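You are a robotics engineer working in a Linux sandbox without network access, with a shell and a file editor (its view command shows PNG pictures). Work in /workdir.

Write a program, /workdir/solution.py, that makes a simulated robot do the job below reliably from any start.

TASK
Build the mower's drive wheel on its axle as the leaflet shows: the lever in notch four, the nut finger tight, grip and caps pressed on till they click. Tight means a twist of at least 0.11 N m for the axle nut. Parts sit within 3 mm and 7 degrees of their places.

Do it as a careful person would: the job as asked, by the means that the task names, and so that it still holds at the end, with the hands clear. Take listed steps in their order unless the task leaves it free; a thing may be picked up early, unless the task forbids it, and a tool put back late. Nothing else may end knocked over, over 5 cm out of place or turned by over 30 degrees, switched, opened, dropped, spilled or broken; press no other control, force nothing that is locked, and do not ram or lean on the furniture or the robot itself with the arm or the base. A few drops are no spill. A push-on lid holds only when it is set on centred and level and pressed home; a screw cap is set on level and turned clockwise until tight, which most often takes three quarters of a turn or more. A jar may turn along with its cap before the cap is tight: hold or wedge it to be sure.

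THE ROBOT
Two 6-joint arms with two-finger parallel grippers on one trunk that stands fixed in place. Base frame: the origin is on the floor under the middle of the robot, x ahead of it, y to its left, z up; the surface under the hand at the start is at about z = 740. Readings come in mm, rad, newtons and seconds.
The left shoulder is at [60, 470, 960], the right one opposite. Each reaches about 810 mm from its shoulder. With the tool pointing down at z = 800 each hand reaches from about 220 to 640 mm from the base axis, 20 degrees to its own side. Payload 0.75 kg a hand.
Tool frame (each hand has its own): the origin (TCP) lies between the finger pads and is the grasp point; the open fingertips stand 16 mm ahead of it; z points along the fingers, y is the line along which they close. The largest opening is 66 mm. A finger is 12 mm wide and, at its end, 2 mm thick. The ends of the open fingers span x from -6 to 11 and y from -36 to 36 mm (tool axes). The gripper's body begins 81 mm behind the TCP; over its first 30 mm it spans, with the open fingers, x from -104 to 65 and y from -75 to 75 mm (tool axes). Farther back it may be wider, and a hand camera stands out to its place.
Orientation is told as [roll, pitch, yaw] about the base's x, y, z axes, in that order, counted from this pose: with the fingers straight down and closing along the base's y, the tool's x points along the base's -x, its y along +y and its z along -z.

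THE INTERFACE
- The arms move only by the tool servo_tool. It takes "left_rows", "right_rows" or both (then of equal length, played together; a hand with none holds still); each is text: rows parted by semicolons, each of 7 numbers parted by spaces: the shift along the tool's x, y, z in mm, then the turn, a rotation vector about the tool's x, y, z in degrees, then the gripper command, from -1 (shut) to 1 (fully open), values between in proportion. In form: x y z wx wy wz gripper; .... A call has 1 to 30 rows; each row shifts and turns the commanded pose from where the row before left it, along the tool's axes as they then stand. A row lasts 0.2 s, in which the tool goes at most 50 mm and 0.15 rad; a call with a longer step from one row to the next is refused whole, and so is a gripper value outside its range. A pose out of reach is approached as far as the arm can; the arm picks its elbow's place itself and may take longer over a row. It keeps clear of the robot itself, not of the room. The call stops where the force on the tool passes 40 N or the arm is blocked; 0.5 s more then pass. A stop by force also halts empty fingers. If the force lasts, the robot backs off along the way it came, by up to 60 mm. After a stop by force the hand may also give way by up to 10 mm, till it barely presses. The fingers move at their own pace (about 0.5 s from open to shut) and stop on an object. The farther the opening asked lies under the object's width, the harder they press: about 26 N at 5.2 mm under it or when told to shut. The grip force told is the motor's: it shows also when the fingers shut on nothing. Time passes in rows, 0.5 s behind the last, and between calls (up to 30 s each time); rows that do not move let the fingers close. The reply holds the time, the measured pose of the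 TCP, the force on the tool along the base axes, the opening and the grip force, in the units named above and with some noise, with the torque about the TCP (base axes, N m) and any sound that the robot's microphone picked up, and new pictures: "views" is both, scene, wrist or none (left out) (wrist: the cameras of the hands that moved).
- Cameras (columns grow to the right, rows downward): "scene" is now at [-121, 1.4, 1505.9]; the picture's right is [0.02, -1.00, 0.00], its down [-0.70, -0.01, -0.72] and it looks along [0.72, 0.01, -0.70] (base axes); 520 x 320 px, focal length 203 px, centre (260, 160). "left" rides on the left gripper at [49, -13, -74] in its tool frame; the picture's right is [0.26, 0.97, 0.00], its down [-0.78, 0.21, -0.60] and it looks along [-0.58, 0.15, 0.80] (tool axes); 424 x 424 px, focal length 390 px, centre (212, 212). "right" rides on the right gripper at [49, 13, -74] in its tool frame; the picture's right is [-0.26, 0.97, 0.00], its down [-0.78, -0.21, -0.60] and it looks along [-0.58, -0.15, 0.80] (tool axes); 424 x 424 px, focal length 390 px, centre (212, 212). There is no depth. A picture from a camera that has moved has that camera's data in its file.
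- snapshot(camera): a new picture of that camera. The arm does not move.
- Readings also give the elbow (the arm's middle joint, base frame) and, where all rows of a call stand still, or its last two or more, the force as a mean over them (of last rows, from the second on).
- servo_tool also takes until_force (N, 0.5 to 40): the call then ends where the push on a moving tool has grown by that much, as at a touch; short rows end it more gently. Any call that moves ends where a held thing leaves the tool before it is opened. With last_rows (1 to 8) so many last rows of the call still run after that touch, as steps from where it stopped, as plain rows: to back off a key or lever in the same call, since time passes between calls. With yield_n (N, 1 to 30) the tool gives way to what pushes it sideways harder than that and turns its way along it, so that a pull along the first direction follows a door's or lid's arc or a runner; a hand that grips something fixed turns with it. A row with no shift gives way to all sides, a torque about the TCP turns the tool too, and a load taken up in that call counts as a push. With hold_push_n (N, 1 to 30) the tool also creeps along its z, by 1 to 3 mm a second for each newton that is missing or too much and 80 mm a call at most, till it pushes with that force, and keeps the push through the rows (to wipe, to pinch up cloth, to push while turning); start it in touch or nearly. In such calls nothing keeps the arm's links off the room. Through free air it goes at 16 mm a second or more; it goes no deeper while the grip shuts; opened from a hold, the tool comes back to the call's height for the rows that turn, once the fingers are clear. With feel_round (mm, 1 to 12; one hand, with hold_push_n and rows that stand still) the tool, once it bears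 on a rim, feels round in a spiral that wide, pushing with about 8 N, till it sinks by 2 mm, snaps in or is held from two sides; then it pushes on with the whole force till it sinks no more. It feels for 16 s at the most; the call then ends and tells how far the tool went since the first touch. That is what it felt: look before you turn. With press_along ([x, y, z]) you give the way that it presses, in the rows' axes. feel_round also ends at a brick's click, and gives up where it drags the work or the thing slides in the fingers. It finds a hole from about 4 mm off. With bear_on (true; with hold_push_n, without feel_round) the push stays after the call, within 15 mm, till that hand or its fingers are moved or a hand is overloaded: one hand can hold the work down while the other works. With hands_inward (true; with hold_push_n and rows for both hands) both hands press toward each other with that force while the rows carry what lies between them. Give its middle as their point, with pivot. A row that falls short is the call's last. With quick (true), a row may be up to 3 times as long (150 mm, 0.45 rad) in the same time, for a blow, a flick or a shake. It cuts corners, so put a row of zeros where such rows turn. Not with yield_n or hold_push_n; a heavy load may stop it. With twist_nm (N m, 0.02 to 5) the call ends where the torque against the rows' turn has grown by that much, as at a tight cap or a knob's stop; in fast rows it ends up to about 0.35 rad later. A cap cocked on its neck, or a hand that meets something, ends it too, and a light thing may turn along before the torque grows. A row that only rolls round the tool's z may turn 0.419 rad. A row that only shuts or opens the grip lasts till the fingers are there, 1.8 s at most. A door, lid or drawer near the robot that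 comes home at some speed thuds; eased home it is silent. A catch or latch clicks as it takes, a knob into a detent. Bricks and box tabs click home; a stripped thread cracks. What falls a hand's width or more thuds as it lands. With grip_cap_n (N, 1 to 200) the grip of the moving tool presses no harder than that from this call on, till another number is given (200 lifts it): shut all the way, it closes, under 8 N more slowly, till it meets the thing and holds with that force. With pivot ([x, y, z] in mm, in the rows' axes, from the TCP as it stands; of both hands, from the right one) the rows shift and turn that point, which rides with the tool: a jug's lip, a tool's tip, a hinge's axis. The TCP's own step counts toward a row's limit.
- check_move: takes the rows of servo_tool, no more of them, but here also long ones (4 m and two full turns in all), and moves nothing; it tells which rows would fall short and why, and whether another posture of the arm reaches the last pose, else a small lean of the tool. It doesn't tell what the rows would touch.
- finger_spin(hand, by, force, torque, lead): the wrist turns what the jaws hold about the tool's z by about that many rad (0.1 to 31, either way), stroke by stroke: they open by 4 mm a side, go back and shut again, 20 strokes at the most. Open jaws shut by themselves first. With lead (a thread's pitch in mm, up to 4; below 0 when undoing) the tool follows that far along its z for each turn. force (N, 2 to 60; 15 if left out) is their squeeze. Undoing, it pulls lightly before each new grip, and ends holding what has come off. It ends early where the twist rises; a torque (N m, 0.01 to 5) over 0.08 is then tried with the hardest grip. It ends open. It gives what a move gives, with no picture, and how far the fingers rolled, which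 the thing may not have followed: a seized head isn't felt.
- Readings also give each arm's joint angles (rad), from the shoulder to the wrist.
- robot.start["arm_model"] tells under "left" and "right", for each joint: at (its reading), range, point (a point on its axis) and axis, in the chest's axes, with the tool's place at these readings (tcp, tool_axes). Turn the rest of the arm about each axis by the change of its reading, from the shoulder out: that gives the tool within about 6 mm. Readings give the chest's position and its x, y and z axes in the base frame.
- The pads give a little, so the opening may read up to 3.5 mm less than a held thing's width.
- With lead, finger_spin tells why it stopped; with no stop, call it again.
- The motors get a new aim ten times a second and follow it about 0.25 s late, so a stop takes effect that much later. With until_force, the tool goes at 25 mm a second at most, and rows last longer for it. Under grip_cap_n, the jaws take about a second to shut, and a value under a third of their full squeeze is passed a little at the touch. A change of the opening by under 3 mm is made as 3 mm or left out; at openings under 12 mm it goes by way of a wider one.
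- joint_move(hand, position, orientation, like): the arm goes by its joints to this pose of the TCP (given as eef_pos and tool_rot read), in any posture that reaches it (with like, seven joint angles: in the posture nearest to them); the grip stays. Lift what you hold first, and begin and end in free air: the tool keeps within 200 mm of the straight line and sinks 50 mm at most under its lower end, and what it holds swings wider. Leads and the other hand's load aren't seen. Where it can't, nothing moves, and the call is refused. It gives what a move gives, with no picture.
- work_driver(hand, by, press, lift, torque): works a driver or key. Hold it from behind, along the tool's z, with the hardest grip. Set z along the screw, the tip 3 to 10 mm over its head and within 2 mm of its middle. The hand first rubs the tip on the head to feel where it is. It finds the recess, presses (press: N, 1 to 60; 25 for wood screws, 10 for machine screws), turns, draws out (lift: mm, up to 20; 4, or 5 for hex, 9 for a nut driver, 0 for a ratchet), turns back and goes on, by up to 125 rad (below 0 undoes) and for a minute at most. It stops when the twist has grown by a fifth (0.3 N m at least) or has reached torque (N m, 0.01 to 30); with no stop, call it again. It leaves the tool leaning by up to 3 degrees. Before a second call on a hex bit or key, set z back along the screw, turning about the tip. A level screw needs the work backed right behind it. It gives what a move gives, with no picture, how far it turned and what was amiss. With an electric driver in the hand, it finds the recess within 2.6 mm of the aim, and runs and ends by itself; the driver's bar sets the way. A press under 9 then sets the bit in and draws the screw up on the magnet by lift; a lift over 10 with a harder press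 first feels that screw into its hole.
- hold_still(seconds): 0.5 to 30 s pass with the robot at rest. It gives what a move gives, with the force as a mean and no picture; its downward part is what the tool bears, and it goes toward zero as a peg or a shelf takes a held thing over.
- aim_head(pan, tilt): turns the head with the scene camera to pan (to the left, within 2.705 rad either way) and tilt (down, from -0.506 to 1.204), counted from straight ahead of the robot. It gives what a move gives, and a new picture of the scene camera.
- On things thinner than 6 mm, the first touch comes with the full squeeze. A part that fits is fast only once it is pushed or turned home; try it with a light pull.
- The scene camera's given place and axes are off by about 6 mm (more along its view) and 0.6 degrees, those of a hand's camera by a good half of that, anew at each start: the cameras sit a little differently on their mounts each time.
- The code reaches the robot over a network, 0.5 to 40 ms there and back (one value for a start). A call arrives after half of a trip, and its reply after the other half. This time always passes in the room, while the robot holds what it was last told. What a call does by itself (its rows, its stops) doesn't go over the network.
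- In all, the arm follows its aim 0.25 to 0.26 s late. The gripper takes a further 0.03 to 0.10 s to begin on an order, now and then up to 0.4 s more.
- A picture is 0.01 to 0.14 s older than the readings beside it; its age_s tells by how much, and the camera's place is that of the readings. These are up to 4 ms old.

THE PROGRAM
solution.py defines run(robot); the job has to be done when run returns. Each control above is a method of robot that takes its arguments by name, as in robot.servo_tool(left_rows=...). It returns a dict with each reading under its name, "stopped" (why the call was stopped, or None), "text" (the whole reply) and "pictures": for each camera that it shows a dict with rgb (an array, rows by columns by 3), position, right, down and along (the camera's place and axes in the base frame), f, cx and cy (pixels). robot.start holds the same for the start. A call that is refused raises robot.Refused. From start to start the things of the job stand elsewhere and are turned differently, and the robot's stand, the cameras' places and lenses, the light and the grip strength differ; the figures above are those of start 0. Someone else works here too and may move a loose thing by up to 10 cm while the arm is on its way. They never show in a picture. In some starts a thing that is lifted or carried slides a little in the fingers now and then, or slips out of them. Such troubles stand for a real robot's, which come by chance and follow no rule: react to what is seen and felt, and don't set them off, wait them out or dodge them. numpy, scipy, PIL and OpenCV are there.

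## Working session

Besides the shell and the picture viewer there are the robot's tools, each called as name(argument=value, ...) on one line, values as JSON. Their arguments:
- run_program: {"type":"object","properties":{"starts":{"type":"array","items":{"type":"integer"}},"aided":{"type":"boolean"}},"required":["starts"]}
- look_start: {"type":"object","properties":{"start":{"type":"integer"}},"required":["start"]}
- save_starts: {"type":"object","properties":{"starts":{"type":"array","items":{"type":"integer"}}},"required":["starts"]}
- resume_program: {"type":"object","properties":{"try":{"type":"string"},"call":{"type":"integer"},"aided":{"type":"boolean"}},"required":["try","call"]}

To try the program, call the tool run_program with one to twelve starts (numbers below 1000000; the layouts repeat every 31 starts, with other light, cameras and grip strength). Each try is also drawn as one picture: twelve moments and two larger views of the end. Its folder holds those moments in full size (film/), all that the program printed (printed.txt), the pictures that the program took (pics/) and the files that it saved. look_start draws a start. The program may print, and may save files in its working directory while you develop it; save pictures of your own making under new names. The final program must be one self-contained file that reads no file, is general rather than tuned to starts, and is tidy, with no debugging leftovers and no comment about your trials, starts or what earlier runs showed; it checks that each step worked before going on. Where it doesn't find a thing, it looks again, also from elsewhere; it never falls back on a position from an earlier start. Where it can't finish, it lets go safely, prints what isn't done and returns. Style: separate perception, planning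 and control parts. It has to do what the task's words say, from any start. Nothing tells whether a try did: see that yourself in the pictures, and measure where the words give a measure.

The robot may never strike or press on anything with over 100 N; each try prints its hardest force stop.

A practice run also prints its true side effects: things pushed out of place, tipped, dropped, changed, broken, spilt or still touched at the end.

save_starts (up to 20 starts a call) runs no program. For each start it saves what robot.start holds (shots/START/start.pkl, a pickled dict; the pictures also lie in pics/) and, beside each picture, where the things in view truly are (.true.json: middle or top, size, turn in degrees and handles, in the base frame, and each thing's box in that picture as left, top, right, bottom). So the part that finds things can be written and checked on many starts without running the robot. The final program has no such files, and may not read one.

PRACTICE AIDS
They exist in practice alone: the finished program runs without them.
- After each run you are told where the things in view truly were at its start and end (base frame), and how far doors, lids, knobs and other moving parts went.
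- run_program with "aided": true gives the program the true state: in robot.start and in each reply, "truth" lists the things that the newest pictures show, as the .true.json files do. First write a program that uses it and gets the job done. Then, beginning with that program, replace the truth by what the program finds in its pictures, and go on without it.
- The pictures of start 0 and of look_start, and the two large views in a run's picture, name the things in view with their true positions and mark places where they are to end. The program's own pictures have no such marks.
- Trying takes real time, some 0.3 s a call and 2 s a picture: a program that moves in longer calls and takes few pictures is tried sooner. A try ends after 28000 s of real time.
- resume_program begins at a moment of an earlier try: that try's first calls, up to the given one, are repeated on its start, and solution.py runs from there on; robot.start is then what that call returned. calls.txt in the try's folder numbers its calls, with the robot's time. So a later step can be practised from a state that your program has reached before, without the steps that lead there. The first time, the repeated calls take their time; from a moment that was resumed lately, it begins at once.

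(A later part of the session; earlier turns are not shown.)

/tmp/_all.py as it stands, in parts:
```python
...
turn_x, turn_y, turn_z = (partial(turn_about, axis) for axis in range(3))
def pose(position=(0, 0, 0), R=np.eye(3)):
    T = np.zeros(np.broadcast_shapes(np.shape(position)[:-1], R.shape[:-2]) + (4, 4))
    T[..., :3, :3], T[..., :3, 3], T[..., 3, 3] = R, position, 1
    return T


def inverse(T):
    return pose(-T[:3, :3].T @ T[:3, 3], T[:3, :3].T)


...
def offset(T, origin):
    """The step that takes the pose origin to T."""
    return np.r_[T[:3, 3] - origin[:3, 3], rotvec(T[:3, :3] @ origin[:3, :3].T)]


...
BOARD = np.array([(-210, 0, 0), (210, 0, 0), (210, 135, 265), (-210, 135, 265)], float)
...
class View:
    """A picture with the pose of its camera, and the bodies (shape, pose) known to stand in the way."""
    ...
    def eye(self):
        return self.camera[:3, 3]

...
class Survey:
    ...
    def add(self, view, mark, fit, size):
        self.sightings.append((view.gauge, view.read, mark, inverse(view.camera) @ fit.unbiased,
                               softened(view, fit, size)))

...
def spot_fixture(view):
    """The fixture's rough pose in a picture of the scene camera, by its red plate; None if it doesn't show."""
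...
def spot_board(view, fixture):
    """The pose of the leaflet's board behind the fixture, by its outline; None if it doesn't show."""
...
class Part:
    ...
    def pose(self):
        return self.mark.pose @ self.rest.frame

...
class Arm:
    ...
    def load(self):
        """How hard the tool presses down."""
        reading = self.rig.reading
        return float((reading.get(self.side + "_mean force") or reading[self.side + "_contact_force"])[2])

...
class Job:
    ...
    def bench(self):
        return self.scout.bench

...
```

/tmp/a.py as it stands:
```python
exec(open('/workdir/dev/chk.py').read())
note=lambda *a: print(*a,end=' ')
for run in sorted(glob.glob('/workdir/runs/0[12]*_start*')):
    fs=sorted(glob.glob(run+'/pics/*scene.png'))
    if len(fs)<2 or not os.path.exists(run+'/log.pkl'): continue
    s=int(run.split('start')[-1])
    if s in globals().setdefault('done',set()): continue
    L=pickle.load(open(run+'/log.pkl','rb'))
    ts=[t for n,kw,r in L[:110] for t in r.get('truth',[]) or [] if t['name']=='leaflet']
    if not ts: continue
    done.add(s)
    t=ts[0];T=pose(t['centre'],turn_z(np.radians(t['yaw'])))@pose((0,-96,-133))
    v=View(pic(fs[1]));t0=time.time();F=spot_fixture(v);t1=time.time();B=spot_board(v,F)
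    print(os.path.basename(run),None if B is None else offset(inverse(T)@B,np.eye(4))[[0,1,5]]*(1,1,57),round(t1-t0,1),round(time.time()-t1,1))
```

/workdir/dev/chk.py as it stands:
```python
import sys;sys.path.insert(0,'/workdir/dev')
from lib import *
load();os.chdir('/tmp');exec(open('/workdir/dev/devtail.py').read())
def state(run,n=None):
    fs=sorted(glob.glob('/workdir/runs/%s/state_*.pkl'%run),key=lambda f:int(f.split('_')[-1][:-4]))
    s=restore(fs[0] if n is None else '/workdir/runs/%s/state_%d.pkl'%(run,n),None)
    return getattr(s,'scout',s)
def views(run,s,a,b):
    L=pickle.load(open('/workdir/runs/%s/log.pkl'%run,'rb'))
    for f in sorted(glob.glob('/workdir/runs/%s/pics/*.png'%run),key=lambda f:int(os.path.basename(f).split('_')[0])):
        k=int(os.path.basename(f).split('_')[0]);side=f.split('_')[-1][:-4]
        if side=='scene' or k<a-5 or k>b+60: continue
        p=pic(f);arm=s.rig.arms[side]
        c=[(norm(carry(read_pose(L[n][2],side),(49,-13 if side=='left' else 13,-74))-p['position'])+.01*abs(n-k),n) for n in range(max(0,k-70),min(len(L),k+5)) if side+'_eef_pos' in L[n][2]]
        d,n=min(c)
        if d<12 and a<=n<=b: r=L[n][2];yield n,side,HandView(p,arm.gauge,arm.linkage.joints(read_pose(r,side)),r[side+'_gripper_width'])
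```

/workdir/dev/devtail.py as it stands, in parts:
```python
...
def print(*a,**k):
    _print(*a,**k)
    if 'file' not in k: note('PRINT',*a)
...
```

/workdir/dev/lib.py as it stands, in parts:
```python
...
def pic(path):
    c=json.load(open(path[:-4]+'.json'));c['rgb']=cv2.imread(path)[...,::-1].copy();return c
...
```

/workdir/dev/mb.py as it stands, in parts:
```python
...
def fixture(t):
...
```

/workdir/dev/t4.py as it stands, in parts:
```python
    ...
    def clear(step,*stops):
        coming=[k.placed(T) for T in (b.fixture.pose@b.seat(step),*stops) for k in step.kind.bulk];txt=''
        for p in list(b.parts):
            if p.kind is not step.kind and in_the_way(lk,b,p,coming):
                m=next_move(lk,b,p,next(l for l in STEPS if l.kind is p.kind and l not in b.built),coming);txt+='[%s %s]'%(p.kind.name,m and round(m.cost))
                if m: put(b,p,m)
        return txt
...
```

```bash
cd /workdir && sed -i 's/ts=\[t for n,kw,r in L\[:110\] for t in r.get/ts=[t for e in L[:110] if len(e)==3 and isinstance(e[2],dict) for t in e[2].get/' /tmp/a.py && python3 /tmp/a.py
```

```text
  board 0.77833384 PRINT   board 0.77833384 PRINT PRINT   board 0.77833384 PRINT PRINT PRINT   board 0.77833384 PRINT PRINT PRINT PRINT   board 0.77833384 PRINT PRINT PRINT PRINT PRINT   board 0.77833384 PRINT PRINT PRINT PRINT PRINT PRINT   board 0.77833384 PRINT PRINT PRINT PRINT PRINT PRINT PRINT   board 0.77833384 PRINT PRINT PRINT PRINT PRINT PRINT PRINT PRINT   board 0.77833384 PRINT PRINT PRINT PRINT PRINT PRINT PRINT PRINT PRINT   board 0.77833384 PRINT PRINT PRINT PRINT PRINT PRINT PRINT PRINT PRINT PRINT   board 0.77833384 PRINT PRINT PRINT PRINT PRINT PRINT PRINT PRINT PRINT PRINT PRINT   board 0.77833384 PRINT PRINT PRINT PRINT PRINT PRINT PRINT PRINT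 PRINT PRINT PRINT PRINT   board 0.77833384 PRINT PRINT PRINT PRINT PRINT PRINT PRINT PRINT PRINT PRINT PRINT PRINT PRINT   board 0.77833384 PRINT PRINT PRINT PRINT PRINT PRINT PRINT PRINT PRINT PRINT PRINT PRINT PRINT PRINT   board 0.77833384 PRINT PRINT PRINT PRINT PRINT PRINT PRINT PRINT PRINT PRINT PRINT PRINT PRINT PRINT PRINT   board 0.77833384 PRINT PRINT PRINT PRINT PRINT PRINT PRINT PRINT PRINT PRINT PRINT PRINT PRINT PRINT PRINT PRINT   board 0.77833384 PRINT PRINT PRINT PRINT PRINT PRINT PRINT PRINT PRINT PRINT PRINT PRINT PRINT PRINT PRINT PRINT PRINT   board 0.77833384 PRINT PRINT PRINT PRINT PRINT PRINT PRINT PRINT PRINT PRINT PRINT PRINT PRINT PRINT PRINT PRINT PRINT PRINT   board 0.77833384 PRINT PRINT PRINT PRINT PRINT PRINT PRINT PRINT PRINT PRINT PRINT PRINT PRINT PRINT PRINT PRINT PRINT PRINT PRINT   board 0.77833384 PRINT PRINT PRINT PRINT PRINT PRINT PRINT PRINT PRINT PRINT PRINT PRINT PRINT PRINT PRINT PRINT PRINT PRINT PRINT PRINT   board 0.77833384 PRINT PRINT PRINT PRINT PRINT PRINT PRINT PRINT PRINT PRINT PRINT PRINT PRINT PRINT PRINT PRINT PRINT PRINT PRINT PRINT PRINT   board 0.77833384 PRINT PRINT PRINT PRINT PRINT PRINT PRINT PRINT PRINT PRINT PRINT PRINT PRINT PRINT PRINT PRINT PRINT PRINT PRINT PRINT PRINT PRINT   board 0.77833384 PRINT PRINT PRINT PRINT PRINT PRINT PRINT PRINT PRINT PRINT PRINT PRINT PRINT PRINT PRINT PRINT PRINT PRINT PRINT PRINT PRINT PRINT PRINT   board 0.77833384 PRINT PRINT PRINT PRINT PRINT PRINT PRINT PRINT PRINT PRINT PRINT PRINT PRINT PRINT PRINT PRINT PRINT PRINT PRINT PRINT PRINT PRINT PRINT PRINT   board 0.77833384 PRINT PRINT PRINT PRINT PRINT PRINT PRINT PRINT PRINT PRINT PRINT PRINT PRINT PRINT PRINT PRINT PRINT PRINT PRINT PRINT PRINT PRINT PRINT PRINT PRINT   board 0.77833384 PRINT PRINT PRINT PRINT PRINT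 PRINT PRINT PRINT PRINT PRINT PRINT PRINT PRINT PRINT PRINT PRINT PRINT PRINT PRINT PRINT PRINT PRINT PRINT PRINT PRINT PRINT   board 0.77833384 PRINT PRINT PRINT PRINT PRINT PRINT PRINT PRINT PRINT PRINT PRINT PRINT PRINT PRINT PRINT PRINT PRINT PRINT PRINT PRINT PRINT PRINT PRINT PRINT PRINT PRINT PRINT   board 0.77833384 PRINT PRINT PRINT PRINT PRINT PRINT PRINT PRINT PRINT PRINT PRINT PRINT PRINT PRINT PRINT PRINT PRINT PRINT PRINT PRINT PRINT PRINT PRINT PRINT PRINT PRINT PRINT PRINT   board 0.77833384 PRINT PRINT PRINT PRINT PRINT PRINT PRINT PRINT PRINT PRINT PRINT PRINT PRINT PRINT PRINT PRINT PRINT PRINT PRINT PRINT PRINT PRINT PRINT PRINT PRINT PRINT PRINT PRINT PRINT   board 0.77833384 PRINT PRINT PRINT PRINT PRINT PRINT PRINT PRINT PRINT PRINT PRINT PRINT PRINT PRINT PRINT PRINT PRINT PRINT PRINT PRINT PRINT PRINT PRINT PRINT PRINT PRINT PRINT PRINT PRINT PRINT   board 0.77833384 PRINT PRINT PRINT PRINT PRINT PRINT PRINT PRINT PRINT PRINT PRINT PRINT PRINT PRINT PRINT PRINT PRINT PRINT PRINT PRINT PRINT PRINT PRINT PRINT PRINT PRINT PRINT PRINT PRINT PRINT PRINT   board 0.77833384 PRINT PRINT PRINT PRINT PRINT PRINT PRINT PRINT PRINT PRINT PRINT PRINT PRINT PRINT PRINT PRINT PRINT PRINT PRINT PRINT PRINT PRINT PRINT PRINT PRINT PRINT PRINT PRINT PRINT PRINT PRINT PRINT   board 0.77833384 PRINT PRINT PRINT PRINT PRINT PRINT PRINT PRINT PRINT PRINT PRINT PRINT PRINT PRINT PRINT PRINT PRINT PRINT PRINT PRINT PRINT PRINT PRINT PRINT PRINT PRINT PRINT PRINT PRINT PRINT PRINT PRINT PRINT   board 0.77833384 PRINT PRINT PRINT PRINT PRINT PRINT PRINT PRINT PRINT PRINT PRINT PRINT PRINT PRINT PRINT PRINT PRINT PRINT PRINT PRINT PRINT PRINT PRINT PRINT PRINT PRINT PRINT PRINT PRINT PRINT PRINT PRINT PRINT PRINT   board 0.77833384 PRINT PRINT PRINT PRINT PRINT PRINT PRINT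 PRINT PRINT PRINT PRINT PRINT PRINT PRINT PRINT PRINT PRINT PRINT PRINT PRINT PRINT PRINT PRINT PRINT PRINT PRINT PRINT PRINT PRINT PRINT PRINT PRINT PRINT PRINT PRINT   board 0.77833384 PRINT PRINT PRINT PRINT PRINT PRINT PRINT PRINT PRINT PRINT PRINT PRINT PRINT PRINT PRINT PRINT PRINT PRINT PRINT PRINT PRINT PRINT PRINT PRINT PRINT PRINT PRINT PRINT PRINT PRINT PRINT PRINT PRINT PRINT PRINT PRINT   board 0.77833384 PRINT PRINT PRINT PRINT PRINT PRINT PRINT PRINT PRINT PRINT PRINT PRINT PRINT PRINT PRINT PRINT PRINT PRINT PRINT PRINT PRINT PRINT PRINT PRINT PRINT PRINT PRINT PRINT PRINT PRINT PRINT PRINT PRINT PRINT PRINT PRINT PRINT   board 0.77833384 PRINT PRINT PRINT PRINT PRINT PRINT PRINT PRINT PRINT PRINT PRINT PRINT PRINT PRINT PRINT PRINT PRINT PRINT PRINT PRINT PRINT PRINT PRINT PRINT PRINT PRINT PRINT PRINT PRINT PRINT PRINT PRINT PRINT PRINT PRINT PRINT PRINT PRINT   board 0.77833384 PRINT PRINT PRINT PRINT PRINT PRINT PRINT PRINT PRINT PRINT PRINT PRINT PRINT PRINT PRINT PRINT PRINT PRINT PRINT PRINT PRINT PRINT PRINT PRINT PRINT PRINT PRINT PRINT PRINT PRINT PRINT PRINT PRINT PRINT PRINT PRINT PRINT PRINT PRINT   board 0.77833384 PRINT PRINT PRINT PRINT PRINT PRINT PRINT PRINT PRINT PRINT PRINT PRINT PRINT PRINT PRINT PRINT PRINT PRINT PRINT PRINT PRINT PRINT PRINT PRINT PRINT PRINT PRINT PRINT PRINT PRINT PRINT PRINT PRINT PRINT PRINT PRINT PRINT PRINT PRINT PRINT   board 0.77833384 PRINT PRINT PRINT PRINT PRINT PRINT PRINT PRINT PRINT PRINT PRINT PRINT PRINT PRINT PRINT PRINT PRINT PRINT PRINT PRINT PRINT PRINT PRINT PRINT PRINT PRINT PRINT PRINT PRINT PRINT PRINT PRINT PRINT PRINT PRINT PRINT PRINT PRINT PRINT PRINT PRINT   board 0.77833384 PRINT PRINT PRINT PRINT PRINT PRINT PRINT PRINT PRINT PRINT PRINT PRINT PRINT PRINT PRINT PRINT PRINT PRINT PRINT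 PRINT PRINT PRINT PRINT PRINT PRINT PRINT PRINT PRINT PRINT PRINT PRINT PRINT PRINT PRINT PRINT PRINT PRINT PRINT PRINT PRINT PRINT PRINT   board 0.77833384 PRINT PRINT PRINT PRINT PRINT PRINT PRINT PRINT PRINT PRINT PRINT PRINT PRINT PRINT PRINT PRINT PRINT PRINT PRINT PRINT PRINT PRINT PRINT PRINT PRINT PRINT PRINT PRINT PRINT PRINT PRINT PRINT PRINT PRINT PRINT PRINT PRINT PRINT PRINT PRINT PRINT PRINT PRINT   board 0.77833384 PRINT PRINT PRINT PRINT PRINT PRINT PRINT PRINT PRINT PRINT PRINT PRINT PRINT PRINT PRINT PRINT PRINT PRINT PRINT PRINT PRINT PRINT PRINT PRINT PRINT PRINT PRINT PRINT PRINT PRINT PRINT PRINT PRINT PRINT PRINT PRINT PRINT PRINT PRINT PRINT PRINT PRINT PRINT PRINT   board 0.77833384 PRINT PRINT PRINT PRINT PRINT PRINT PRINT PRINT PRINT PRINT PRINT PRINT PRINT PRINT PRINT PRINT PRINT PRINT PRINT PRINT PRINT PRINT PRINT PRINT PRINT PRINT PRINT PRINT PRINT PRINT PRINT PRINT PRINT PRINT PRINT PRINT PRINT PRINT PRINT PRINT PRINT PRINT PRINT PRINT PRINT   board 0.77833384 PRINT PRINT PRINT PRINT PRINT PRINT PRINT PRINT PRINT PRINT PRINT PRINT PRINT PRINT PRINT PRINT PRINT PRINT PRINT PRINT PRINT PRINT PRINT PRINT PRINT PRINT PRINT PRINT PRINT PRINT PRINT PRINT PRINT PRINT PRINT PRINT PRINT PRINT PRINT PRINT PRINT PRINT PRINT PRINT PRINT PRINT   board 0.77833384 PRINT PRINT PRINT PRINT PRINT PRINT PRINT PRINT PRINT PRINT PRINT PRINT PRINT PRINT PRINT PRINT PRINT PRINT PRINT PRINT PRINT PRINT PRINT PRINT PRINT PRINT PRINT PRINT PRINT PRINT PRINT PRINT PRINT PRINT PRINT PRINT PRINT PRINT PRINT PRINT PRINT PRINT PRINT PRINT PRINT PRINT PRINT   board 0.77833384 PRINT PRINT PRINT PRINT PRINT PRINT PRINT PRINT PRINT PRINT PRINT PRINT PRINT PRINT PRINT PRINT PRINT PRINT PRINT PRINT PRINT PRINT PRINT PRINT PRINT PRINT PRINT PRINT PRINT PRINT PRINT PRINT PRINT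 PRINT PRINT PRINT PRINT PRINT PRINT PRINT PRINT PRINT PRINT PRINT PRINT PRINT PRINT PRINT   board 0.77833384 PRINT PRINT PRINT PRINT PRINT PRINT PRINT PRINT PRINT PRINT PRINT PRINT PRINT PRINT PRINT PRINT PRINT PRINT PRINT PRINT PRINT PRINT PRINT PRINT PRINT PRINT PRINT PRINT PRINT PRINT PRINT PRINT PRINT PRINT PRINT PRINT PRINT PRINT PRINT PRINT PRINT PRINT PRINT PRINT PRINT PRINT PRINT PRINT PRINT   board 0.77833384 PRINT PRINT PRINT PRINT PRINT PRINT PRINT PRINT PRINT PRINT PRINT PRINT PRINT PRINT PRINT PRINT PRINT PRINT PRINT PRINT PRINT PRINT PRINT PRINT PRINT PRINT PRINT PRINT PRINT PRINT PRINT PRINT PRINT PRINT PRINT PRINT PRINT PRINT PRINT PRINT PRINT PRINT PRINT PRINT PRINT PRINT PRINT PRINT PRINT PRINT   board 0.77833384 PRINT PRINT PRINT PRINT PRINT PRINT PRINT PRINT PRINT PRINT PRINT PRINT PRINT PRINT PRINT PRINT PRINT PRINT PRINT PRINT PRINT PRINT PRINT PRINT PRINT PRINT PRINT PRINT PRINT PRINT PRINT PRINT PRINT PRINT PRINT PRINT PRINT PRINT PRINT PRINT PRINT PRINT PRINT PRINT PRINT PRINT PRINT PRINT PRINT PRINT PRINT   board 0.77833384 PRINT PRINT PRINT PRINT PRINT PRINT PRINT PRINT PRINT PRINT PRINT PRINT PRINT PRINT PRINT PRINT PRINT PRINT PRINT PRINT PRINT PRINT PRINT PRINT PRINT PRINT PRINT PRINT PRINT PRINT PRINT PRINT PRINT PRINT PRINT PRINT PRINT PRINT PRINT PRINT PRINT PRINT PRINT PRINT PRINT PRINT PRINT PRINT PRINT PRINT PRINT PRINT   board 0.77833384 PRINT PRINT PRINT PRINT PRINT PRINT PRINT PRINT PRINT PRINT PRINT PRINT PRINT PRINT PRINT PRINT PRINT PRINT PRINT PRINT PRINT PRINT PRINT PRINT PRINT PRINT PRINT PRINT PRINT PRINT PRINT PRINT PRINT PRINT PRINT PRINT PRINT PRINT PRINT PRINT PRINT PRINT PRINT PRINT PRINT PRINT PRINT PRINT PRINT PRINT PRINT PRINT PRINT   board 0.77833384 PRINT PRINT PRINT PRINT PRINT PRINT PRINT PRINT PRINT PRINT PRINT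 PRINT PRINT PRINT PRINT PRINT PRINT PRINT PRINT PRINT PRINT PRINT PRINT PRINT PRINT PRINT PRINT PRINT PRINT PRINT PRINT PRINT PRINT PRINT PRINT PRINT PRINT PRINT PRINT PRINT PRINT PRINT PRINT PRINT PRINT PRINT PRINT PRINT PRINT PRINT PRINT PRINT PRINT PRINT   board 0.77833384 PRINT PRINT PRINT PRINT PRINT PRINT PRINT PRINT PRINT PRINT PRINT PRINT PRINT PRINT PRINT PRINT PRINT PRINT PRINT PRINT PRINT PRINT PRINT PRINT PRINT PRINT PRINT PRINT PRINT PRINT PRINT PRINT PRINT PRINT PRINT PRINT PRINT PRINT PRINT PRINT PRINT PRINT PRINT PRINT PRINT PRINT PRINT PRINT PRINT PRINT PRINT PRINT PRINT PRINT PRINT   board 0.77833384 PRINT PRINT PRINT PRINT PRINT PRINT PRINT PRINT PRINT PRINT PRINT PRINT PRINT PRINT PRINT PRINT PRINT PRINT PRINT PRINT PRINT PRINT PRINT PRINT PRINT PRINT PRINT PRINT PRINT PRINT PRINT PRINT PRINT PRINT PRINT PRINT PRINT PRINT PRINT PRINT PRINT PRINT PRINT PRINT PRINT PRINT PRINT PRINT PRINT PRINT PRINT PRINT PRINT PRINT PRINT PRINT   board 0.77833384 PRINT PRINT PRINT PRINT PRINT PRINT PRINT PRINT PRINT PRINT PRINT PRINT PRINT PRINT PRINT PRINT PRINT PRINT PRINT PRINT PRINT PRINT PRINT PRINT PRINT PRINT PRINT PRINT PRINT PRINT PRINT PRINT PRINT PRINT PRINT PRINT PRINT PRINT PRINT PRINT PRINT PRINT PRINT PRINT PRINT PRINT PRINT PRINT PRINT PRINT PRINT PRINT PRINT PRINT PRINT PRINT PRINT   board 0.77833384 PRINT PRINT PRINT PRINT PRINT PRINT PRINT PRINT PRINT PRINT PRINT PRINT PRINT PRINT PRINT PRINT PRINT PRINT PRINT PRINT PRINT PRINT PRINT PRINT PRINT PRINT PRINT PRINT PRINT PRINT PRINT PRINT PRINT PRINT PRINT PRINT PRINT PRINT PR< truncated 732487 characters >T PRINT PRINT PRINT PRINT PRINT PRINT PRINT PRINT PRINT PRINT PRINT PRINT PRINT PRINT PRINT PRINT PRINT PRINT PRINT PRINT PRINT PRINT PRINT PRINT PRINT PRINT PRINT PRINT PRINT PRINT PRINT PRINT PRINT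 PRINT PRINT PRINT PRINT PRINT PRINT PRINT PRINT PRINT PRINT PRINT PRINT PRINT PRINT PRINT PRINT PRINT PRINT PRINT PRINT PRINT PRINT PRINT PRINT PRINT PRINT PRINT PRINT PRINT PRINT PRINT PRINT PRINT PRINT PRINT PRINT PRINT PRINT PRINT PRINT PRINT PRINT PRINT PRINT PRINT PRINT PRINT PRINT PRINT PRINT PRINT PRINT PRINT PRINT PRINT PRINT PRINT PRINT PRINT PRINT PRINT PRINT PRINT PRINT PRINT PRINT PRINT PRINT PRINT PRINT PRINT PRINT PRINT PRINT PRINT PRINT PRINT PRINT PRINT PRINT PRINT PRINT PRINT PRINT PRINT PRINT PRINT PRINT PRINT PRINT PRINT PRINT PRINT PRINT PRINT PRINT PRINT PRINT PRINT PRINT PRINT PRINT PRINT PRINT PRINT PRINT PRINT PRINT PRINT PRINT PRINT PRINT PRINT PRINT PRINT PRINT PRINT PRINT PRINT PRINT PRINT PRINT PRINT PRINT PRINT PRINT PRINT PRINT PRINT PRINT PRINT PRINT PRINT PRINT PRINT PRINT PRINT PRINT PRINT PRINT PRINT PRINT PRINT PRINT PRINT PRINT PRINT PRINT PRINT PRINT PRINT PRINT PRINT PRINT PRINT PRINT PRINT PRINT PRINT PRINT PRINT PRINT PRINT PRINT PRINT PRINT PRINT PRINT PRINT PRINT PRINT PRINT PRINT PRINT PRINT PRINT PRINT PRINT PRINT PRINT PRINT PRINT PRINT PRINT PRINT PRINT PRINT PRINT PRINT PRINT PRINT PRINT PRINT PRINT PRINT PRINT PRINT PRINT PRINT PRINT PRINT PRINT PRINT PRINT PRINT PRINT PRINT PRINT PRINT PRINT PRINT PRINT PRINT PRINT PRINT PRINT PRINT PRINT PRINT PRINT PRINT PRINT PRINT PRINT PRINT PRINT PRINT PRINT PRINT PRINT PRINT PRINT PRINT PRINT PRINT PRINT PRINT PRINT PRINT PRINT PRINT PRINT PRINT PRINT PRINT PRINT PRINT PRINT PRINT PRINT PRINT PRINT PRINT PRINT PRINT PRINT PRINT PRINT PRINT PRINT PRINT PRINT PRINT PRINT PRINT PRINT PRINT PRINT PRINT PRINT PRINT PRINT PRINT PRINT PRINT PRINT PRINT PRINT PRINT PRINT PRINT PRINT PRINT PRINT PRINT PRINT PRINT PRINT PRINT PRINT PRINT PRINT PRINT PRINT PRINT PRINT PRINT PRINT PRINT PRINT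 PRINT PRINT PRINT PRINT PRINT PRINT PRINT PRINT PRINT PRINT PRINT PRINT PRINT PRINT PRINT PRINT PRINT PRINT PRINT PRINT PRINT PRINT PRINT PRINT PRINT PRINT PRINT PRINT PRINT PRINT PRINT PRINT PRINT PRINT PRINT PRINT PRINT PRINT   board 0.77833384 PRINT PRINT PRINT PRINT PRINT PRINT PRINT PRINT PRINT PRINT PRINT PRINT PRINT PRINT PRINT PRINT PRINT PRINT PRINT PRINT PRINT PRINT PRINT PRINT PRINT PRINT PRINT PRINT PRINT PRINT PRINT PRINT PRINT PRINT PRINT PRINT PRINT PRINT PRINT PRINT PRINT PRINT PRINT PRINT PRINT PRINT PRINT PRINT PRINT PRINT PRINT PRINT PRINT PRINT PRINT PRINT PRINT PRINT PRINT PRINT PRINT PRINT PRINT PRINT PRINT PRINT PRINT PRINT PRINT PRINT PRINT PRINT PRINT PRINT PRINT PRINT PRINT PRINT PRINT PRINT PRINT PRINT PRINT PRINT PRINT PRINT PRINT PRINT PRINT PRINT PRINT PRINT PRINT PRINT PRINT PRINT PRINT PRINT PRINT PRINT PRINT PRINT PRINT PRINT PRINT PRINT PRINT PRINT PRINT PRINT PRINT PRINT PRINT PRINT PRINT PRINT PRINT PRINT PRINT PRINT PRINT PRINT PRINT PRINT PRINT PRINT PRINT PRINT PRINT PRINT PRINT PRINT PRINT PRINT PRINT PRINT PRINT PRINT PRINT PRINT PRINT PRINT PRINT PRINT PRINT PRINT PRINT PRINT PRINT PRINT PRINT PRINT PRINT PRINT PRINT PRINT PRINT PRINT PRINT PRINT PRINT PRINT PRINT PRINT PRINT PRINT PRINT PRINT PRINT PRINT PRINT PRINT PRINT PRINT PRINT PRINT PRINT PRINT PRINT PRINT PRINT PRINT PRINT PRINT PRINT PRINT PRINT PRINT PRINT PRINT PRINT PRINT PRINT PRINT PRINT PRINT PRINT PRINT PRINT PRINT PRINT PRINT PRINT PRINT PRINT PRINT PRINT PRINT PRINT PRINT PRINT PRINT PRINT PRINT PRINT PRINT PRINT PRINT PRINT PRINT PRINT PRINT PRINT PRINT PRINT PRINT PRINT PRINT PRINT PRINT PRINT PRINT PRINT PRINT PRINT PRINT PRINT PRINT PRINT PRINT PRINT PRINT PRINT PRINT PRINT PRINT PRINT PRINT PRINT PRINT PRINT PRINT PRINT PRINT PRINT PRINT PRINT PRINT PRINT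 PRINT PRINT PRINT PRINT PRINT PRINT PRINT PRINT PRINT PRINT PRINT PRINT PRINT PRINT PRINT PRINT PRINT PRINT PRINT PRINT PRINT PRINT PRINT PRINT PRINT PRINT PRINT PRINT PRINT PRINT PRINT PRINT PRINT PRINT PRINT PRINT PRINT PRINT PRINT PRINT PRINT PRINT PRINT PRINT PRINT PRINT PRINT PRINT PRINT PRINT PRINT PRINT PRINT PRINT PRINT PRINT PRINT PRINT PRINT PRINT PRINT PRINT PRINT PRINT PRINT PRINT PRINT PRINT PRINT PRINT PRINT PRINT PRINT PRINT PRINT PRINT PRINT PRINT PRINT PRINT PRINT PRINT PRINT PRINT PRINT PRINT PRINT PRINT PRINT PRINT PRINT PRINT PRINT PRINT PRINT PRINT PRINT PRINT PRINT PRINT PRINT PRINT PRINT PRINT PRINT PRINT PRINT PRINT PRINT PRINT PRINT PRINT PRINT PRINT PRINT PRINT PRINT PRINT PRINT PRINT PRINT PRINT PRINT PRINT PRINT PRINT PRINT PRINT PRINT PRINT PRINT PRINT PRINT PRINT PRINT PRINT PRINT PRINT PRINT PRINT PRINT PRINT PRINT PRINT PRINT PRINT PRINT PRINT PRINT PRINT PRINT PRINT PRINT PRINT PRINT PRINT PRINT PRINT PRINT PRINT PRINT PRINT PRINT PRINT PRINT PRINT PRINT PRINT PRINT PRINT PRINT PRINT PRINT PRINT PRINT PRINT PRINT PRINT PRINT PRINT PRINT PRINT PRINT PRINT PRINT PRINT PRINT PRINT PRINT PRINT PRINT PRINT PRINT PRINT PRINT PRINT PRINT PRINT PRINT PRINT PRINT PRINT PRINT PRINT PRINT PRINT PRINT PRINT PRINT PRINT PRINT PRINT PRINT PRINT PRINT PRINT PRINT PRINT PRINT PRINT PRINT PRINT PRINT PRINT PRINT PRINT PRINT PRINT PRINT PRINT PRINT PRINT PRINT PRINT PRINT PRINT PRINT   board 0.77833384 PRINT PRINT PRINT PRINT PRINT PRINT PRINT PRINT PRINT PRINT PRINT PRINT PRINT PRINT PRINT PRINT PRINT PRINT PRINT PRINT PRINT PRINT PRINT PRINT PRINT PRINT PRINT PRINT PRINT PRINT PRINT PRINT PRINT PRINT PRINT PRINT PRINT PRINT PRINT PRINT PRINT PRINT PRINT PRINT PRINT PRINT PRINT PRINT PRINT PRINT PRINT PRINT PRINT PRINT PRINT PRINT PRINT PRINT PRINT PRINT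 PRINT PRINT PRINT PRINT PRINT PRINT PRINT PRINT PRINT PRINT PRINT PRINT PRINT PRINT PRINT PRINT PRINT PRINT PRINT PRINT PRINT PRINT PRINT PRINT PRINT PRINT PRINT PRINT PRINT PRINT PRINT PRINT PRINT PRINT PRINT PRINT PRINT PRINT PRINT PRINT PRINT PRINT PRINT PRINT PRINT PRINT PRINT PRINT PRINT PRINT PRINT PRINT PRINT PRINT PRINT PRINT PRINT PRINT PRINT PRINT PRINT PRINT PRINT PRINT PRINT PRINT PRINT PRINT PRINT PRINT PRINT PRINT PRINT PRINT PRINT PRINT PRINT PRINT PRINT PRINT PRINT PRINT PRINT PRINT PRINT PRINT PRINT PRINT PRINT PRINT PRINT PRINT PRINT PRINT PRINT PRINT PRINT PRINT PRINT PRINT PRINT PRINT PRINT PRINT PRINT PRINT PRINT PRINT PRINT PRINT PRINT PRINT PRINT PRINT PRINT PRINT PRINT PRINT PRINT PRINT PRINT PRINT PRINT PRINT PRINT PRINT PRINT PRINT PRINT PRINT PRINT PRINT PRINT PRINT PRINT PRINT PRINT PRINT PRINT PRINT PRINT PRINT PRINT PRINT PRINT PRINT PRINT PRINT PRINT PRINT PRINT PRINT PRINT PRINT PRINT PRINT PRINT PRINT PRINT PRINT PRINT PRINT PRINT PRINT PRINT PRINT PRINT PRINT PRINT PRINT PRINT PRINT PRINT PRINT PRINT PRINT PRINT PRINT PRINT PRINT PRINT PRINT PRINT PRINT PRINT PRINT PRINT PRINT PRINT PRINT PRINT PRINT PRINT PRINT PRINT PRINT PRINT PRINT PRINT PRINT PRINT PRINT PRINT PRINT PRINT PRINT PRINT PRINT PRINT PRINT PRINT PRINT PRINT PRINT PRINT PRINT PRINT PRINT PRINT PRINT PRINT PRINT PRINT PRINT PRINT PRINT PRINT PRINT PRINT PRINT PRINT PRINT PRINT PRINT PRINT PRINT PRINT PRINT PRINT PRINT PRINT PRINT PRINT PRINT PRINT PRINT PRINT PRINT PRINT PRINT PRINT PRINT PRINT PRINT PRINT PRINT PRINT PRINT PRINT PRINT PRINT PRINT PRINT PRINT PRINT PRINT PRINT PRINT PRINT PRINT PRINT PRINT PRINT PRINT PRINT PRINT PRINT PRINT PRINT PRINT PRINT PRINT PRINT PRINT PRINT PRINT PRINT PRINT PRINT PRINT PRINT PRINT PRINT PRINT PRINT PRINT PRINT PRINT PRINT PRINT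 PRINT PRINT PRINT PRINT PRINT PRINT PRINT PRINT PRINT PRINT PRINT PRINT PRINT PRINT PRINT PRINT PRINT PRINT PRINT PRINT PRINT PRINT PRINT PRINT PRINT PRINT PRINT PRINT PRINT PRINT PRINT PRINT PRINT PRINT PRINT PRINT PRINT PRINT PRINT PRINT PRINT PRINT PRINT PRINT PRINT PRINT PRINT PRINT PRINT PRINT PRINT PRINT PRINT PRINT PRINT PRINT PRINT PRINT PRINT PRINT PRINT PRINT PRINT PRINT PRINT PRINT PRINT PRINT PRINT PRINT PRINT PRINT PRINT PRINT PRINT PRINT PRINT PRINT PRINT PRINT PRINT PRINT PRINT PRINT PRINT PRINT PRINT PRINT PRINT PRINT PRINT PRINT PRINT PRINT PRINT PRINT PRINT PRINT PRINT PRINT PRINT PRINT PRINT PRINT PRINT PRINT PRINT PRINT PRINT PRINT PRINT PRINT PRINT PRINT PRINT PRINT PRINT PRINT PRINT PRINT PRINT PRINT PRINT PRINT PRINT PRINT PRINT PRINT PRINT PRINT PRINT PRINT PRINT PRINT PRINT PRINT PRINT   board 0.77833384 PRINT PRINT PRINT PRINT PRINT PRINT PRINT PRINT PRINT PRINT PRINT PRINT PRINT PRINT PRINT PRINT PRINT PRINT PRINT PRINT PRINT PRINT PRINT PRINT PRINT PRINT PRINT PRINT PRINT PRINT PRINT PRINT PRINT PRINT PRINT PRINT PRINT PRINT PRINT PRINT PRINT PRINT PRINT PRINT PRINT PRINT PRINT PRINT PRINT PRINT PRINT PRINT PRINT PRINT PRINT PRINT PRINT PRINT PRINT PRINT PRINT PRINT PRINT PRINT PRINT PRINT PRINT PRINT PRINT PRINT PRINT PRINT PRINT PRINT PRINT PRINT PRINT PRINT PRINT PRINT PRINT PRINT PRINT PRINT PRINT PRINT PRINT PRINT PRINT PRINT PRINT PRINT PRINT PRINT PRINT PRINT PRINT PRINT PRINT PRINT PRINT PRINT PRINT PRINT PRINT PRINT PRINT PRINT PRINT PRINT PRINT PRINT PRINT PRINT PRINT PRINT PRINT PRINT PRINT PRINT PRINT PRINT PRINT PRINT PRINT PRINT PRINT PRINT PRINT PRINT PRINT PRINT PRINT PRINT PRINT PRINT PRINT PRINT PRINT PRINT PRINT PRINT PRINT PRINT PRINT PRINT PRINT PRINT PRINT PRINT PRINT PRINT PRINT PRINT PRINT PRINT PRINT PRINT PRINT PRINT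 PRINT PRINT PRINT PRINT PRINT PRINT PRINT PRINT PRINT PRINT PRINT PRINT PRINT PRINT PRINT PRINT PRINT PRINT PRINT PRINT PRINT PRINT PRINT PRINT PRINT PRINT PRINT PRINT PRINT PRINT PRINT PRINT PRINT PRINT PRINT PRINT PRINT PRINT PRINT PRINT PRINT PRINT PRINT PRINT PRINT PRINT PRINT PRINT PRINT PRINT PRINT PRINT PRINT PRINT PRINT PRINT PRINT PRINT PRINT PRINT PRINT PRINT PRINT PRINT PRINT PRINT PRINT PRINT PRINT PRINT PRINT PRINT PRINT PRINT PRINT PRINT PRINT PRINT PRINT PRINT PRINT PRINT PRINT PRINT PRINT PRINT PRINT PRINT PRINT PRINT PRINT PRINT PRINT PRINT PRINT PRINT PRINT PRINT PRINT PRINT PRINT PRINT PRINT PRINT PRINT PRINT PRINT PRINT PRINT PRINT PRINT PRINT PRINT PRINT PRINT PRINT PRINT PRINT PRINT PRINT PRINT PRINT PRINT PRINT PRINT PRINT PRINT PRINT PRINT PRINT PRINT PRINT PRINT PRINT PRINT PRINT PRINT PRINT PRINT PRINT PRINT PRINT PRINT PRINT PRINT PRINT PRINT PRINT PRINT PRINT PRINT PRINT PRINT PRINT PRINT PRINT PRINT PRINT PRINT PRINT PRINT PRINT PRINT PRINT PRINT PRINT PRINT PRINT PRINT PRINT PRINT PRINT PRINT PRINT PRINT PRINT PRINT PRINT PRINT PRINT PRINT PRINT PRINT PRINT PRINT PRINT PRINT PRINT PRINT PRINT PRINT PRINT PRINT PRINT PRINT PRINT PRINT PRINT PRINT PRINT PRINT PRINT PRINT PRINT PRINT PRINT PRINT PRINT PRINT PRINT PRINT PRINT PRINT PRINT PRINT PRINT PRINT PRINT PRINT PRINT PRINT PRINT PRINT PRINT PRINT PRINT PRINT PRINT PRINT PRINT PRINT PRINT PRINT PRINT PRINT PRINT PRINT PRINT PRINT PRINT PRINT PRINT PRINT PRINT PRINT PRINT PRINT PRINT PRINT PRINT PRINT PRINT PRINT PRINT PRINT PRINT PRINT PRINT PRINT PRINT PRINT PRINT PRINT PRINT PRINT PRINT PRINT PRINT PRINT PRINT PRINT PRINT PRINT PRINT PRINT PRINT PRINT PRINT PRINT PRINT PRINT PRINT PRINT PRINT PRINT PRINT PRINT PRINT PRINT PRINT PRINT PRINT PRINT PRINT PRINT PRINT PRINT PRINT PRINT PRINT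 PRINT PRINT PRINT PRINT PRINT PRINT PRINT PRINT PRINT PRINT PRINT PRINT PRINT PRINT PRINT PRINT PRINT PRINT PRINT PRINT PRINT PRINT PRINT PRINT PRINT PRINT PRINT PRINT PRINT PRINT PRINT PRINT PRINT PRINT PRINT PRINT PRINT PRINT   board 0.77833384 Traceback (most recent call last):
  File "/tmp/a.py", line 13, in <module>
    v=View(pic(fs[1]));t0=time.time();F=spot_fixture(v);t1=time.time();B=spot_board(v,F)
                                                                         ~~~~~~~~~~^^^^^
  File "/tmp/_all.py", line 958, in spot_board
    note("  board", scores.max())  #D
    ~~~~^^^^^^^^^^^^^^^^^^^^^^^^^
  File "/tmp/a.py", line 2, in <lambda>
    note=lambda *a: print(*a,end=' ')
                    ~~~~~^^^^^^^^^^^^
  File "<string>", line 28, in print
  File "/tmp/a.py", line 2, in <lambda>
    note=lambda *a: print(*a,end=' ')
                    ~~~~~^^^^^^^^^^^^
  File "<string>", line 28, in print
  File "/tmp/a.py", line 2, in <lambda>
    note=lambda *a: print(*a,end=' ')
                    ~~~~~^^^^^^^^^^^^
  File "<string>", line 28, in print
  File "/tmp/a.py", line 2, in <lambda>
    note=lambda *a: print(*a,end=' ')
                    ~~~~~^^^^^^^^^^^^
  File "<string>", line 28, in print
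  File "/tmp/a.py", line 2, in <lambda>
    note=lambda *a: print(*a,end=' ')
                    ~~~~~^^^^^^^^^^^^
  File "<string>", line 28, in print
  File "/tmp/a.py", line 2, in <lambda>
    note=lambda *a: print(*a,end=' ')
                    ~~~~~^^^^^^^^^^^^
  File "<string>", line 28, in print
  File "/tmp/a.py", line 2, in <lambda>
    note=lambda *a: print(*a,end=' ')
                    ~~~~~^^^^^^^^^^^^
  File "<string>", line 28, in print
  File "/tmp/a.py", line 2, in <lambda>
    note=lambda *a: print(*a,end=' ')
                    ~~~~~^^^^^^^^^^^^
  File "<string>", line 28, in print
  File "/tmp/a.py", line 2, in <lambda>
    note=lambda *a: print(*a,end=' ')
                    ~~~~~^^^^^^^^^^^^
  File "<string>", line 28, in print
  File "/tmp/a.py", line 2, in <lambda>
    note=lambda *a: print(*a,end=' ')
                    ~~~~~^^^^^^^^^^^^
  File "<string>", line 28, in print
  File "/tmp/a.py", line 2, in <lambda>
    note=lambda *a: print(*a,end=' ')
                    ~~~~~^^^^^^^^^^^^
  File "<string>", line 28, in print
  File "/tmp/a.py", line 2, in <lambda>
    note=lambda *a: print(*a,end=' ')
                    ~~~~~^^^^^^^^^^^^
  File "<string>", line 28, in print
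  File "/tmp/a.py", line 2, in <lambda>
    note=lambda *a: print(*a,end=' ')
                    ~~~~~^^^^^^^^^^^^
  File "<string>", line 28, in print
  File "/tmp/a.py", line 2, in <lambda>
    note=lambda *a: print(*a,end=' ')
                    ~~~~~^^^^^^^^^^^^
  File "<string>", line 28, in print
  File "/tmp/a.py", line 2, in <lambda>
    note=lambda *a: print(*a,end=' ')
                    ~~~~~^^^^^^^^^^^^
  File "<string>", line 28, in print
  File "/tmp/a.py", line 2, in <lambda>
    note=lambda *a: print(*a,end=' ')
                    ~~~~~^^^^^^^^^^^^
  File "<string>", line 28, in print
  File "/tmp/a.py", line 2, in <lambda>
    note=lambda *a: print(*a,end=' ')
                    ~~~~~^^^^^^^^^^^^
  File "<string>", line 28, in print
  File "/tmp/a.py", line 2, in <lambda>
    note=lambda *a: print(*a,end=' ')
                    ~~~~~^^^^^^^^^^^^
  File "<string>", line 28, in print
  File "/tmp/a.py", line 2, in <lambda>
    note=lambda *a: print(*a,end=' ')
                    ~~~~~^^^^^^^^^^^^
  File "<string>", line 28, in print
  File "/tmp/a.py", line 2, in <lambda>
    note=lambda *a: print(*a,end=' ')
                    ~~~~~^^^^^^^^^^^^
  File "<string>", line 28, in print
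  File "/tmp/a.py", line 2, in <lambda>
    note=lambda *a: print(*a,end=' ')
                    ~~~~~^^^^^^^^^^^^
  File "<string>", line 28, in print
  File "/tmp/a.py", line 2, in <lambda>
    note=lambda *a: print(*a,end=' ')
                    ~~~~~^^^^^^^^^^^^
  File "<string>", line 28, in print
  File "/tmp/a.py", line 2, in <lambda>
< truncated lines 97-1907 >
  File "/tmp/a.py", line 2, in <lambda>
    note=lambda *a: print(*a,end=' ')
                    ~~~~~^^^^^^^^^^^^
  File "<string>", line 28, in print
  File "/tmp/a.py", line 2, in <lambda>
    note=lambda *a: print(*a,end=' ')
                    ~~~~~^^^^^^^^^^^^
  File "<string>", line 28, in print
  File "/tmp/a.py", line 2, in <lambda>
    note=lambda *a: print(*a,end=' ')
                    ~~~~~^^^^^^^^^^^^
  File "<string>", line 28, in print
  File "/tmp/a.py", line 2, in <lambda>
    note=lambda *a: print(*a,end=' ')
                    ~~~~~^^^^^^^^^^^^
  File "<string>", line 28, in print
  File "/tmp/a.py", line 2, in <lambda>
    note=lambda *a: print(*a,end=' ')
                    ~~~~~^^^^^^^^^^^^
  File "<string>", line 28, in print
  File "/tmp/a.py", line 2, in <lambda>
    note=lambda *a: print(*a,end=' ')
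                    ~~~~~^^^^^^^^^^^^
  File "<string>", line 28, in print
  File "/tmp/a.py", line 2, in <lambda>
    note=lambda *a: print(*a,end=' ')
                    ~~~~~^^^^^^^^^^^^
  File "<string>", line 28, in print
  File "/tmp/a.py", line 2, in <lambda>
    note=lambda *a: print(*a,end=' ')
                    ~~~~~^^^^^^^^^^^^
  File "<string>", line 28, in print
  File "/tmp/a.py", line 2, in <lambda>
    note=lambda *a: print(*a,end=' ')
                    ~~~~~^^^^^^^^^^^^
  File "<string>", line 28, in print
  File "/tmp/a.py", line 2, in <lambda>
    note=lambda *a: print(*a,end=' ')
                    ~~~~~^^^^^^^^^^^^
  File "<string>", line 28, in print
  File "/tmp/a.py", line 2, in <lambda>
    note=lambda *a: print(*a,end=' ')
                    ~~~~~^^^^^^^^^^^^
  File "<string>", line 28, in print
  File "/tmp/a.py", line 2, in <lambda>
    note=lambda *a: print(*a,end=' ')
                    ~~~~~^^^^^^^^^^^^
  File "<string>", line 28, in print
  File "/tmp/a.py", line 2, in <lambda>
    note=lambda *a: print(*a,end=' ')
                    ~~~~~^^^^^^^^^^^^
  File "<string>", line 28, in print
  File "/tmp/a.py", line 2, in <lambda>
    note=lambda *a: print(*a,end=' ')
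                    ~~~~~^^^^^^^^^^^^
  File "<string>", line 28, in print
  File "/tmp/a.py", line 2, in <lambda>
    note=lambda *a: print(*a,end=' ')
                    ~~~~~^^^^^^^^^^^^
  File "<string>", line 28, in print
  File "/tmp/a.py", line 2, in <lambda>
    note=lambda *a: print(*a,end=' ')
                    ~~~~~^^^^^^^^^^^^
  File "<string>", line 28, in print
  File "/tmp/a.py", line 2, in <lambda>
    note=lambda *a: print(*a,end=' ')
                    ~~~~~^^^^^^^^^^^^
  File "<string>", line 28, in print
  File "/tmp/a.py", line 2, in <lambda>
    note=lambda *a: print(*a,end=' ')
                    ~~~~~^^^^^^^^^^^^
  File "<string>", line 28, in print
  File "/tmp/a.py", line 2, in <lambda>
    note=lambda *a: print(*a,end=' ')
                    ~~~~~^^^^^^^^^^^^
  File "<string>", line 28, in print
  File "/tmp/a.py", line 2, in <lambda>
    note=lambda *a: print(*a,end=' ')
                    ~~~~~^^^^^^^^^^^^
  File "<string>", line 28, in print
  File "/tmp/a.py", line 2, in <lambda>
    note=lambda *a: print(*a,end=' ')
                    ~~~~~^^^^^^^^^^^^
  File "<string>", line 28, in print
  File "/tmp/a.py", line 2, in <lambda>
    note=lambda *a: print(*a,end=' ')
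                    ~~~~~^^^^^^^^^^^^
  File "<string>", line 28, in print
  File "/tmp/a.py", line 2, in <lambda>
    note=lambda *a: print(*a,end=' ')
                    ~~~~~^^^^^^^^^^^^
  File "<string>", line 28, in print
  File "/tmp/a.py", line 2, in <lambda>
    note=lambda *a: print(*a,end=' ')
                    ~~~~~^^^^^^^^^^^^
  File "<string>", line 28, in print
RecursionError: maximum recursion depth exceeded
```

```bash
cd /workdir && sed -i "s/^note=lambda.*/note=lambda *a: sys.stdout.write('%.2f '%a[1])/" /tmp/a.py && python3 /tmp/a.py 2>&1 | head -c 2500
```

```text
0.78 010_start2 [  9.1 -18.9   0.5] 0.3 1.2
Traceback (most recent call last):
  File "/tmp/a.py", line 14, in <module>
    print(os.path.basename(run),None if B is None else offset(inverse(T)@B,np.eye(4))[[0,1,5]]*(1,1,57),round(t1-t0,1),round(time.time()-t1,1))
    ~~~~~^^^^^^^^^^^^^^^^^^^^^^^^^^^^^^^^^^^^^^^^^^^^^^^^^^^^^^^^^^^^^^^^^^^^^^^^^^^^^^^^^^^^^^^^^^^^^^^^^^^^^^^^^^^^^^^^^^^^^^^^^^^^^^^^^^^^^^
  File "<string>", line 28, in print
  File "/tmp/a.py", line 2, in <lambda>
    note=lambda *a: sys.stdout.write('%.2f '%a[1])
                                     ~~~~~~~^~~~~
TypeError: must be real number, not str
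```

```bash
cd /workdir && sed -i "s/^note=lambda.*/note=lambda *a: sys.stdout.write('%.2f '%a[1]) if a[0]=='  board' else None/" /tmp/a.py && python3 /tmp/a.py 2>&1 | head -c 2500
```

```text
0.78 010_start2 [  9.1 -18.9   0.5] 0.3 1.2
0.69 010_start7 [ 1.8 31.7  2. ] 0.3 0.6
0.66 011_start0 [-13.5  41.1   2. ] 0.3 1.0
0.77 011_start3 [-5.3 -7.4 -0. ] 0.2 0.6
0.71 014_start5 [-11.3  15.5  -1. ] 0.2 0.9
0.76 017_start1 [ 2.8 17.1  2. ] 0.2 0.6
0.64 017_start10 [ 1.4 31.8  0.5] 0.3 0.6
0.73 017_start17 [ 6.   8.1 -0.5] 0.2 0.5
0.71 017_start20 [ 1.5 15.2  1. ] 0.3 0.6
0.76 017_start4 [ -5. -10.   0.] 0.2 1.0
0.59 017_start6 [ 9.3 52.3 -5.5] 0.2 0.5
0.76 017_start8 [-0.1  8.3 -1. ] 0.2 0.8
0.75 017_start9 [-4.9 -3.5 -1.5] 0.2 0.5
0.70 023_start11 [-6.4 32.  -1. ] 0.2 0.6
0.74 023_start12 [7.7 9.  2. ] 0.2 0.6
0.56 023_start14 [ 7.1 31.8  1.5] 0.3 0.6
0.76 023_start19 [ 6.6 -5.1 -1.5] 0.2 1.0
0.72 029_start13 [ -6.  -12.4   0. ] 0.3 0.6
0.73 029_start15 [4.6 0.4 1.5] 0.3 0.8
0.76 029_start16 [-2.1 21.2 -1. ] 0.3 0.5
0.72 029_start18 [-5.9  5.1 -0.5] 0.2 0.7
0.70 029_start31 [-12.5  24.7   2. ] 0.2 0.6
0.74 029_start32 [-1.6 13.9  2. ] 0.2 0.7
0.78 029_start35 [2.9 8.9 1. ] 0.3 0.6
0.73 029_start36 [9.9 8.8 2. ] 0.3 0.6
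0.74 029_start41 [4.3 9.  0.5] 0.3 0.9
0.73 029_start42 [-0.4  1.5  2. ] 0.2 0.5
```

```bash
cd /workdir && cat > /tmp/a.py <<'E'
exec(open('/workdir/dev/chk.py').read())
S=[]
note=lambda *a: S.append(a[1]) if a[0]=='  board' else None
data=[];done=set()
for run in sorted(glob.glob('/workdir/runs/0[12]*_start*'),reverse=True):
    fs=sorted(glob.glob(run+'/pics/*scene.png'))
    if len(fs)<2 or not os.path.exists(run+'/log.pkl'): continue
    s=int(run.split('start')[-1])
    if s in done: continue
    L=pickle.load(open(run+'/log.pkl','rb'))
    ts=[t for e in L[:110] if len(e)==3 and isinstance(e[2],dict) for t in e[2].get('truth',[]) or [] if t['name']=='leaflet']
    if not ts: continue
    try: Ft=state(os.path.basename(run)).bench.fixture.pose
    except Exception: continue
    done.add(s)
    t=ts[0];T=pose(t['centre'],turn_z(np.radians(t['yaw'])))@pose((0,-96,-133))
    v=View(pic(fs[1]));data.append((s,v,spot_fixture(v),inverse(Ft)@T))
pickle.dump([(s,dict(rgb=v.rgb,f=v.focal,cx=v.centre[0],cy=v.centre[1]),v.camera,F,T) for s,v,F,T in data],open('/workdir/dev/boards.pkl','wb'))
for d,h in ((135,265),(150,257),(165,255),(120,265),(150,265),(135,250)):
    BOARD[2:,1]=d;BOARD[2:,2]=h;S.clear()
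    E=np.array([offset(inverse(T)@inverse(F)@spot_board(v,F),np.eye(4))[[0,1,5]]*(1,1,57) for s,v,F,T in data])
    print(d,h,np.mean(S).round(3),E.mean(0),E.std(0),abs(E).max(0))
E
python3 /tmp/a.py 2>&1 | head -c 2500
```

```text
135 265 0.718 [18.1 17.  -3.3] [13.   8.8  2.6] [37.9 37.   7.4]
150 257 0.712 [19.4 16.6 -3.4] [13.6  9.3  2.4] [42.8 41.4  7.2]
165 255 0.732 [19.2 10.7 -3.6] [12.9  7.7  2.7] [37.9 27.1  7.6]
120 265 0.646 [19.4 20.2 -2.7] [14.2 10.4  2.6] [37.8 45.6  7.1]
150 265 0.743 [17.4  9.5 -3.7] [13.1  6.8  2.6] [37.9 22.6  7.2]
135 250 0.626 [17.6 13.8 -3.9] [13.2 11.8  2.8] [40.2 42.2  7.3]
```

```bash
cd /workdir && cat > /tmp/b.py <<'E'
exec(open('/workdir/dev/chk.py').read())
S=[]
note=lambda *a: S.append(a[1]) if a[0]=='  board' else None
data=[];done=set()
for run in sorted(glob.glob('/workdir/runs/0[12]*_start*'),reverse=True):
    fs=sorted(glob.glob(run+'/pics/*scene.png'))
    if len(fs)<2 or not os.path.exists(run+'/log.pkl'): continue
    s=int(run.split('start')[-1])
    if s in done: continue
    L=pickle.load(open(run+'/log.pkl','rb'))
    ts=[t for e in L[:110] if len(e)==3 and isinstance(e[2],dict) for t in e[2].get('truth',[]) or [] if t['name']=='leaflet']
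    if not ts: continue
    done.add(s)
    t=ts[0];T=pose(t['centre'],turn_z(np.radians(t['yaw'])))@pose((0,-96,-133))
    v=View(pic(fs[1]));data.append((s,v,spot_fixture(v),T))
for d,h in ((150,265),(158,262),(165,265),(150,272)):
    BOARD[2:,1]=d;BOARD[2:,2]=h;S.clear()
    E=np.array([offset(inverse(T)@spot_board(v,F),np.eye(4))[[0,1,5]]*(1,1,57) for s,v,F,T in data])
    print(d,h,np.mean(S).round(3),np.min(S).round(2),E.mean(0),E.std(0),E.min(0),E.max(0))
E
python3 /tmp/b.py 2>&1 | head -c 2500
```

```text
150 265 0.743 0.64 [0.  4.9 0.1] [ 6.2 15.2  1.2] [-13.9 -23.9  -2.5] [14.8 37.5  2. ]
158 262 0.738 0.66 [-0.1  3.5 -0. ] [ 6.4 15.8  1. ] [-13.9 -23.9  -1.5] [14.8 37.5  2. ]
165 265 0.694 0.59 [-0.6 -0.7 -0.1] [ 6.7 15.2  1.2] [-13.9 -30.   -1.5] [15.  32.5  2. ]
150 272 0.704 0.58 [-0.5  0.3  0. ] [ 6.9 15.4  1.2] [-13.9 -25.   -2.5] [15.  32.5  2. ]
```

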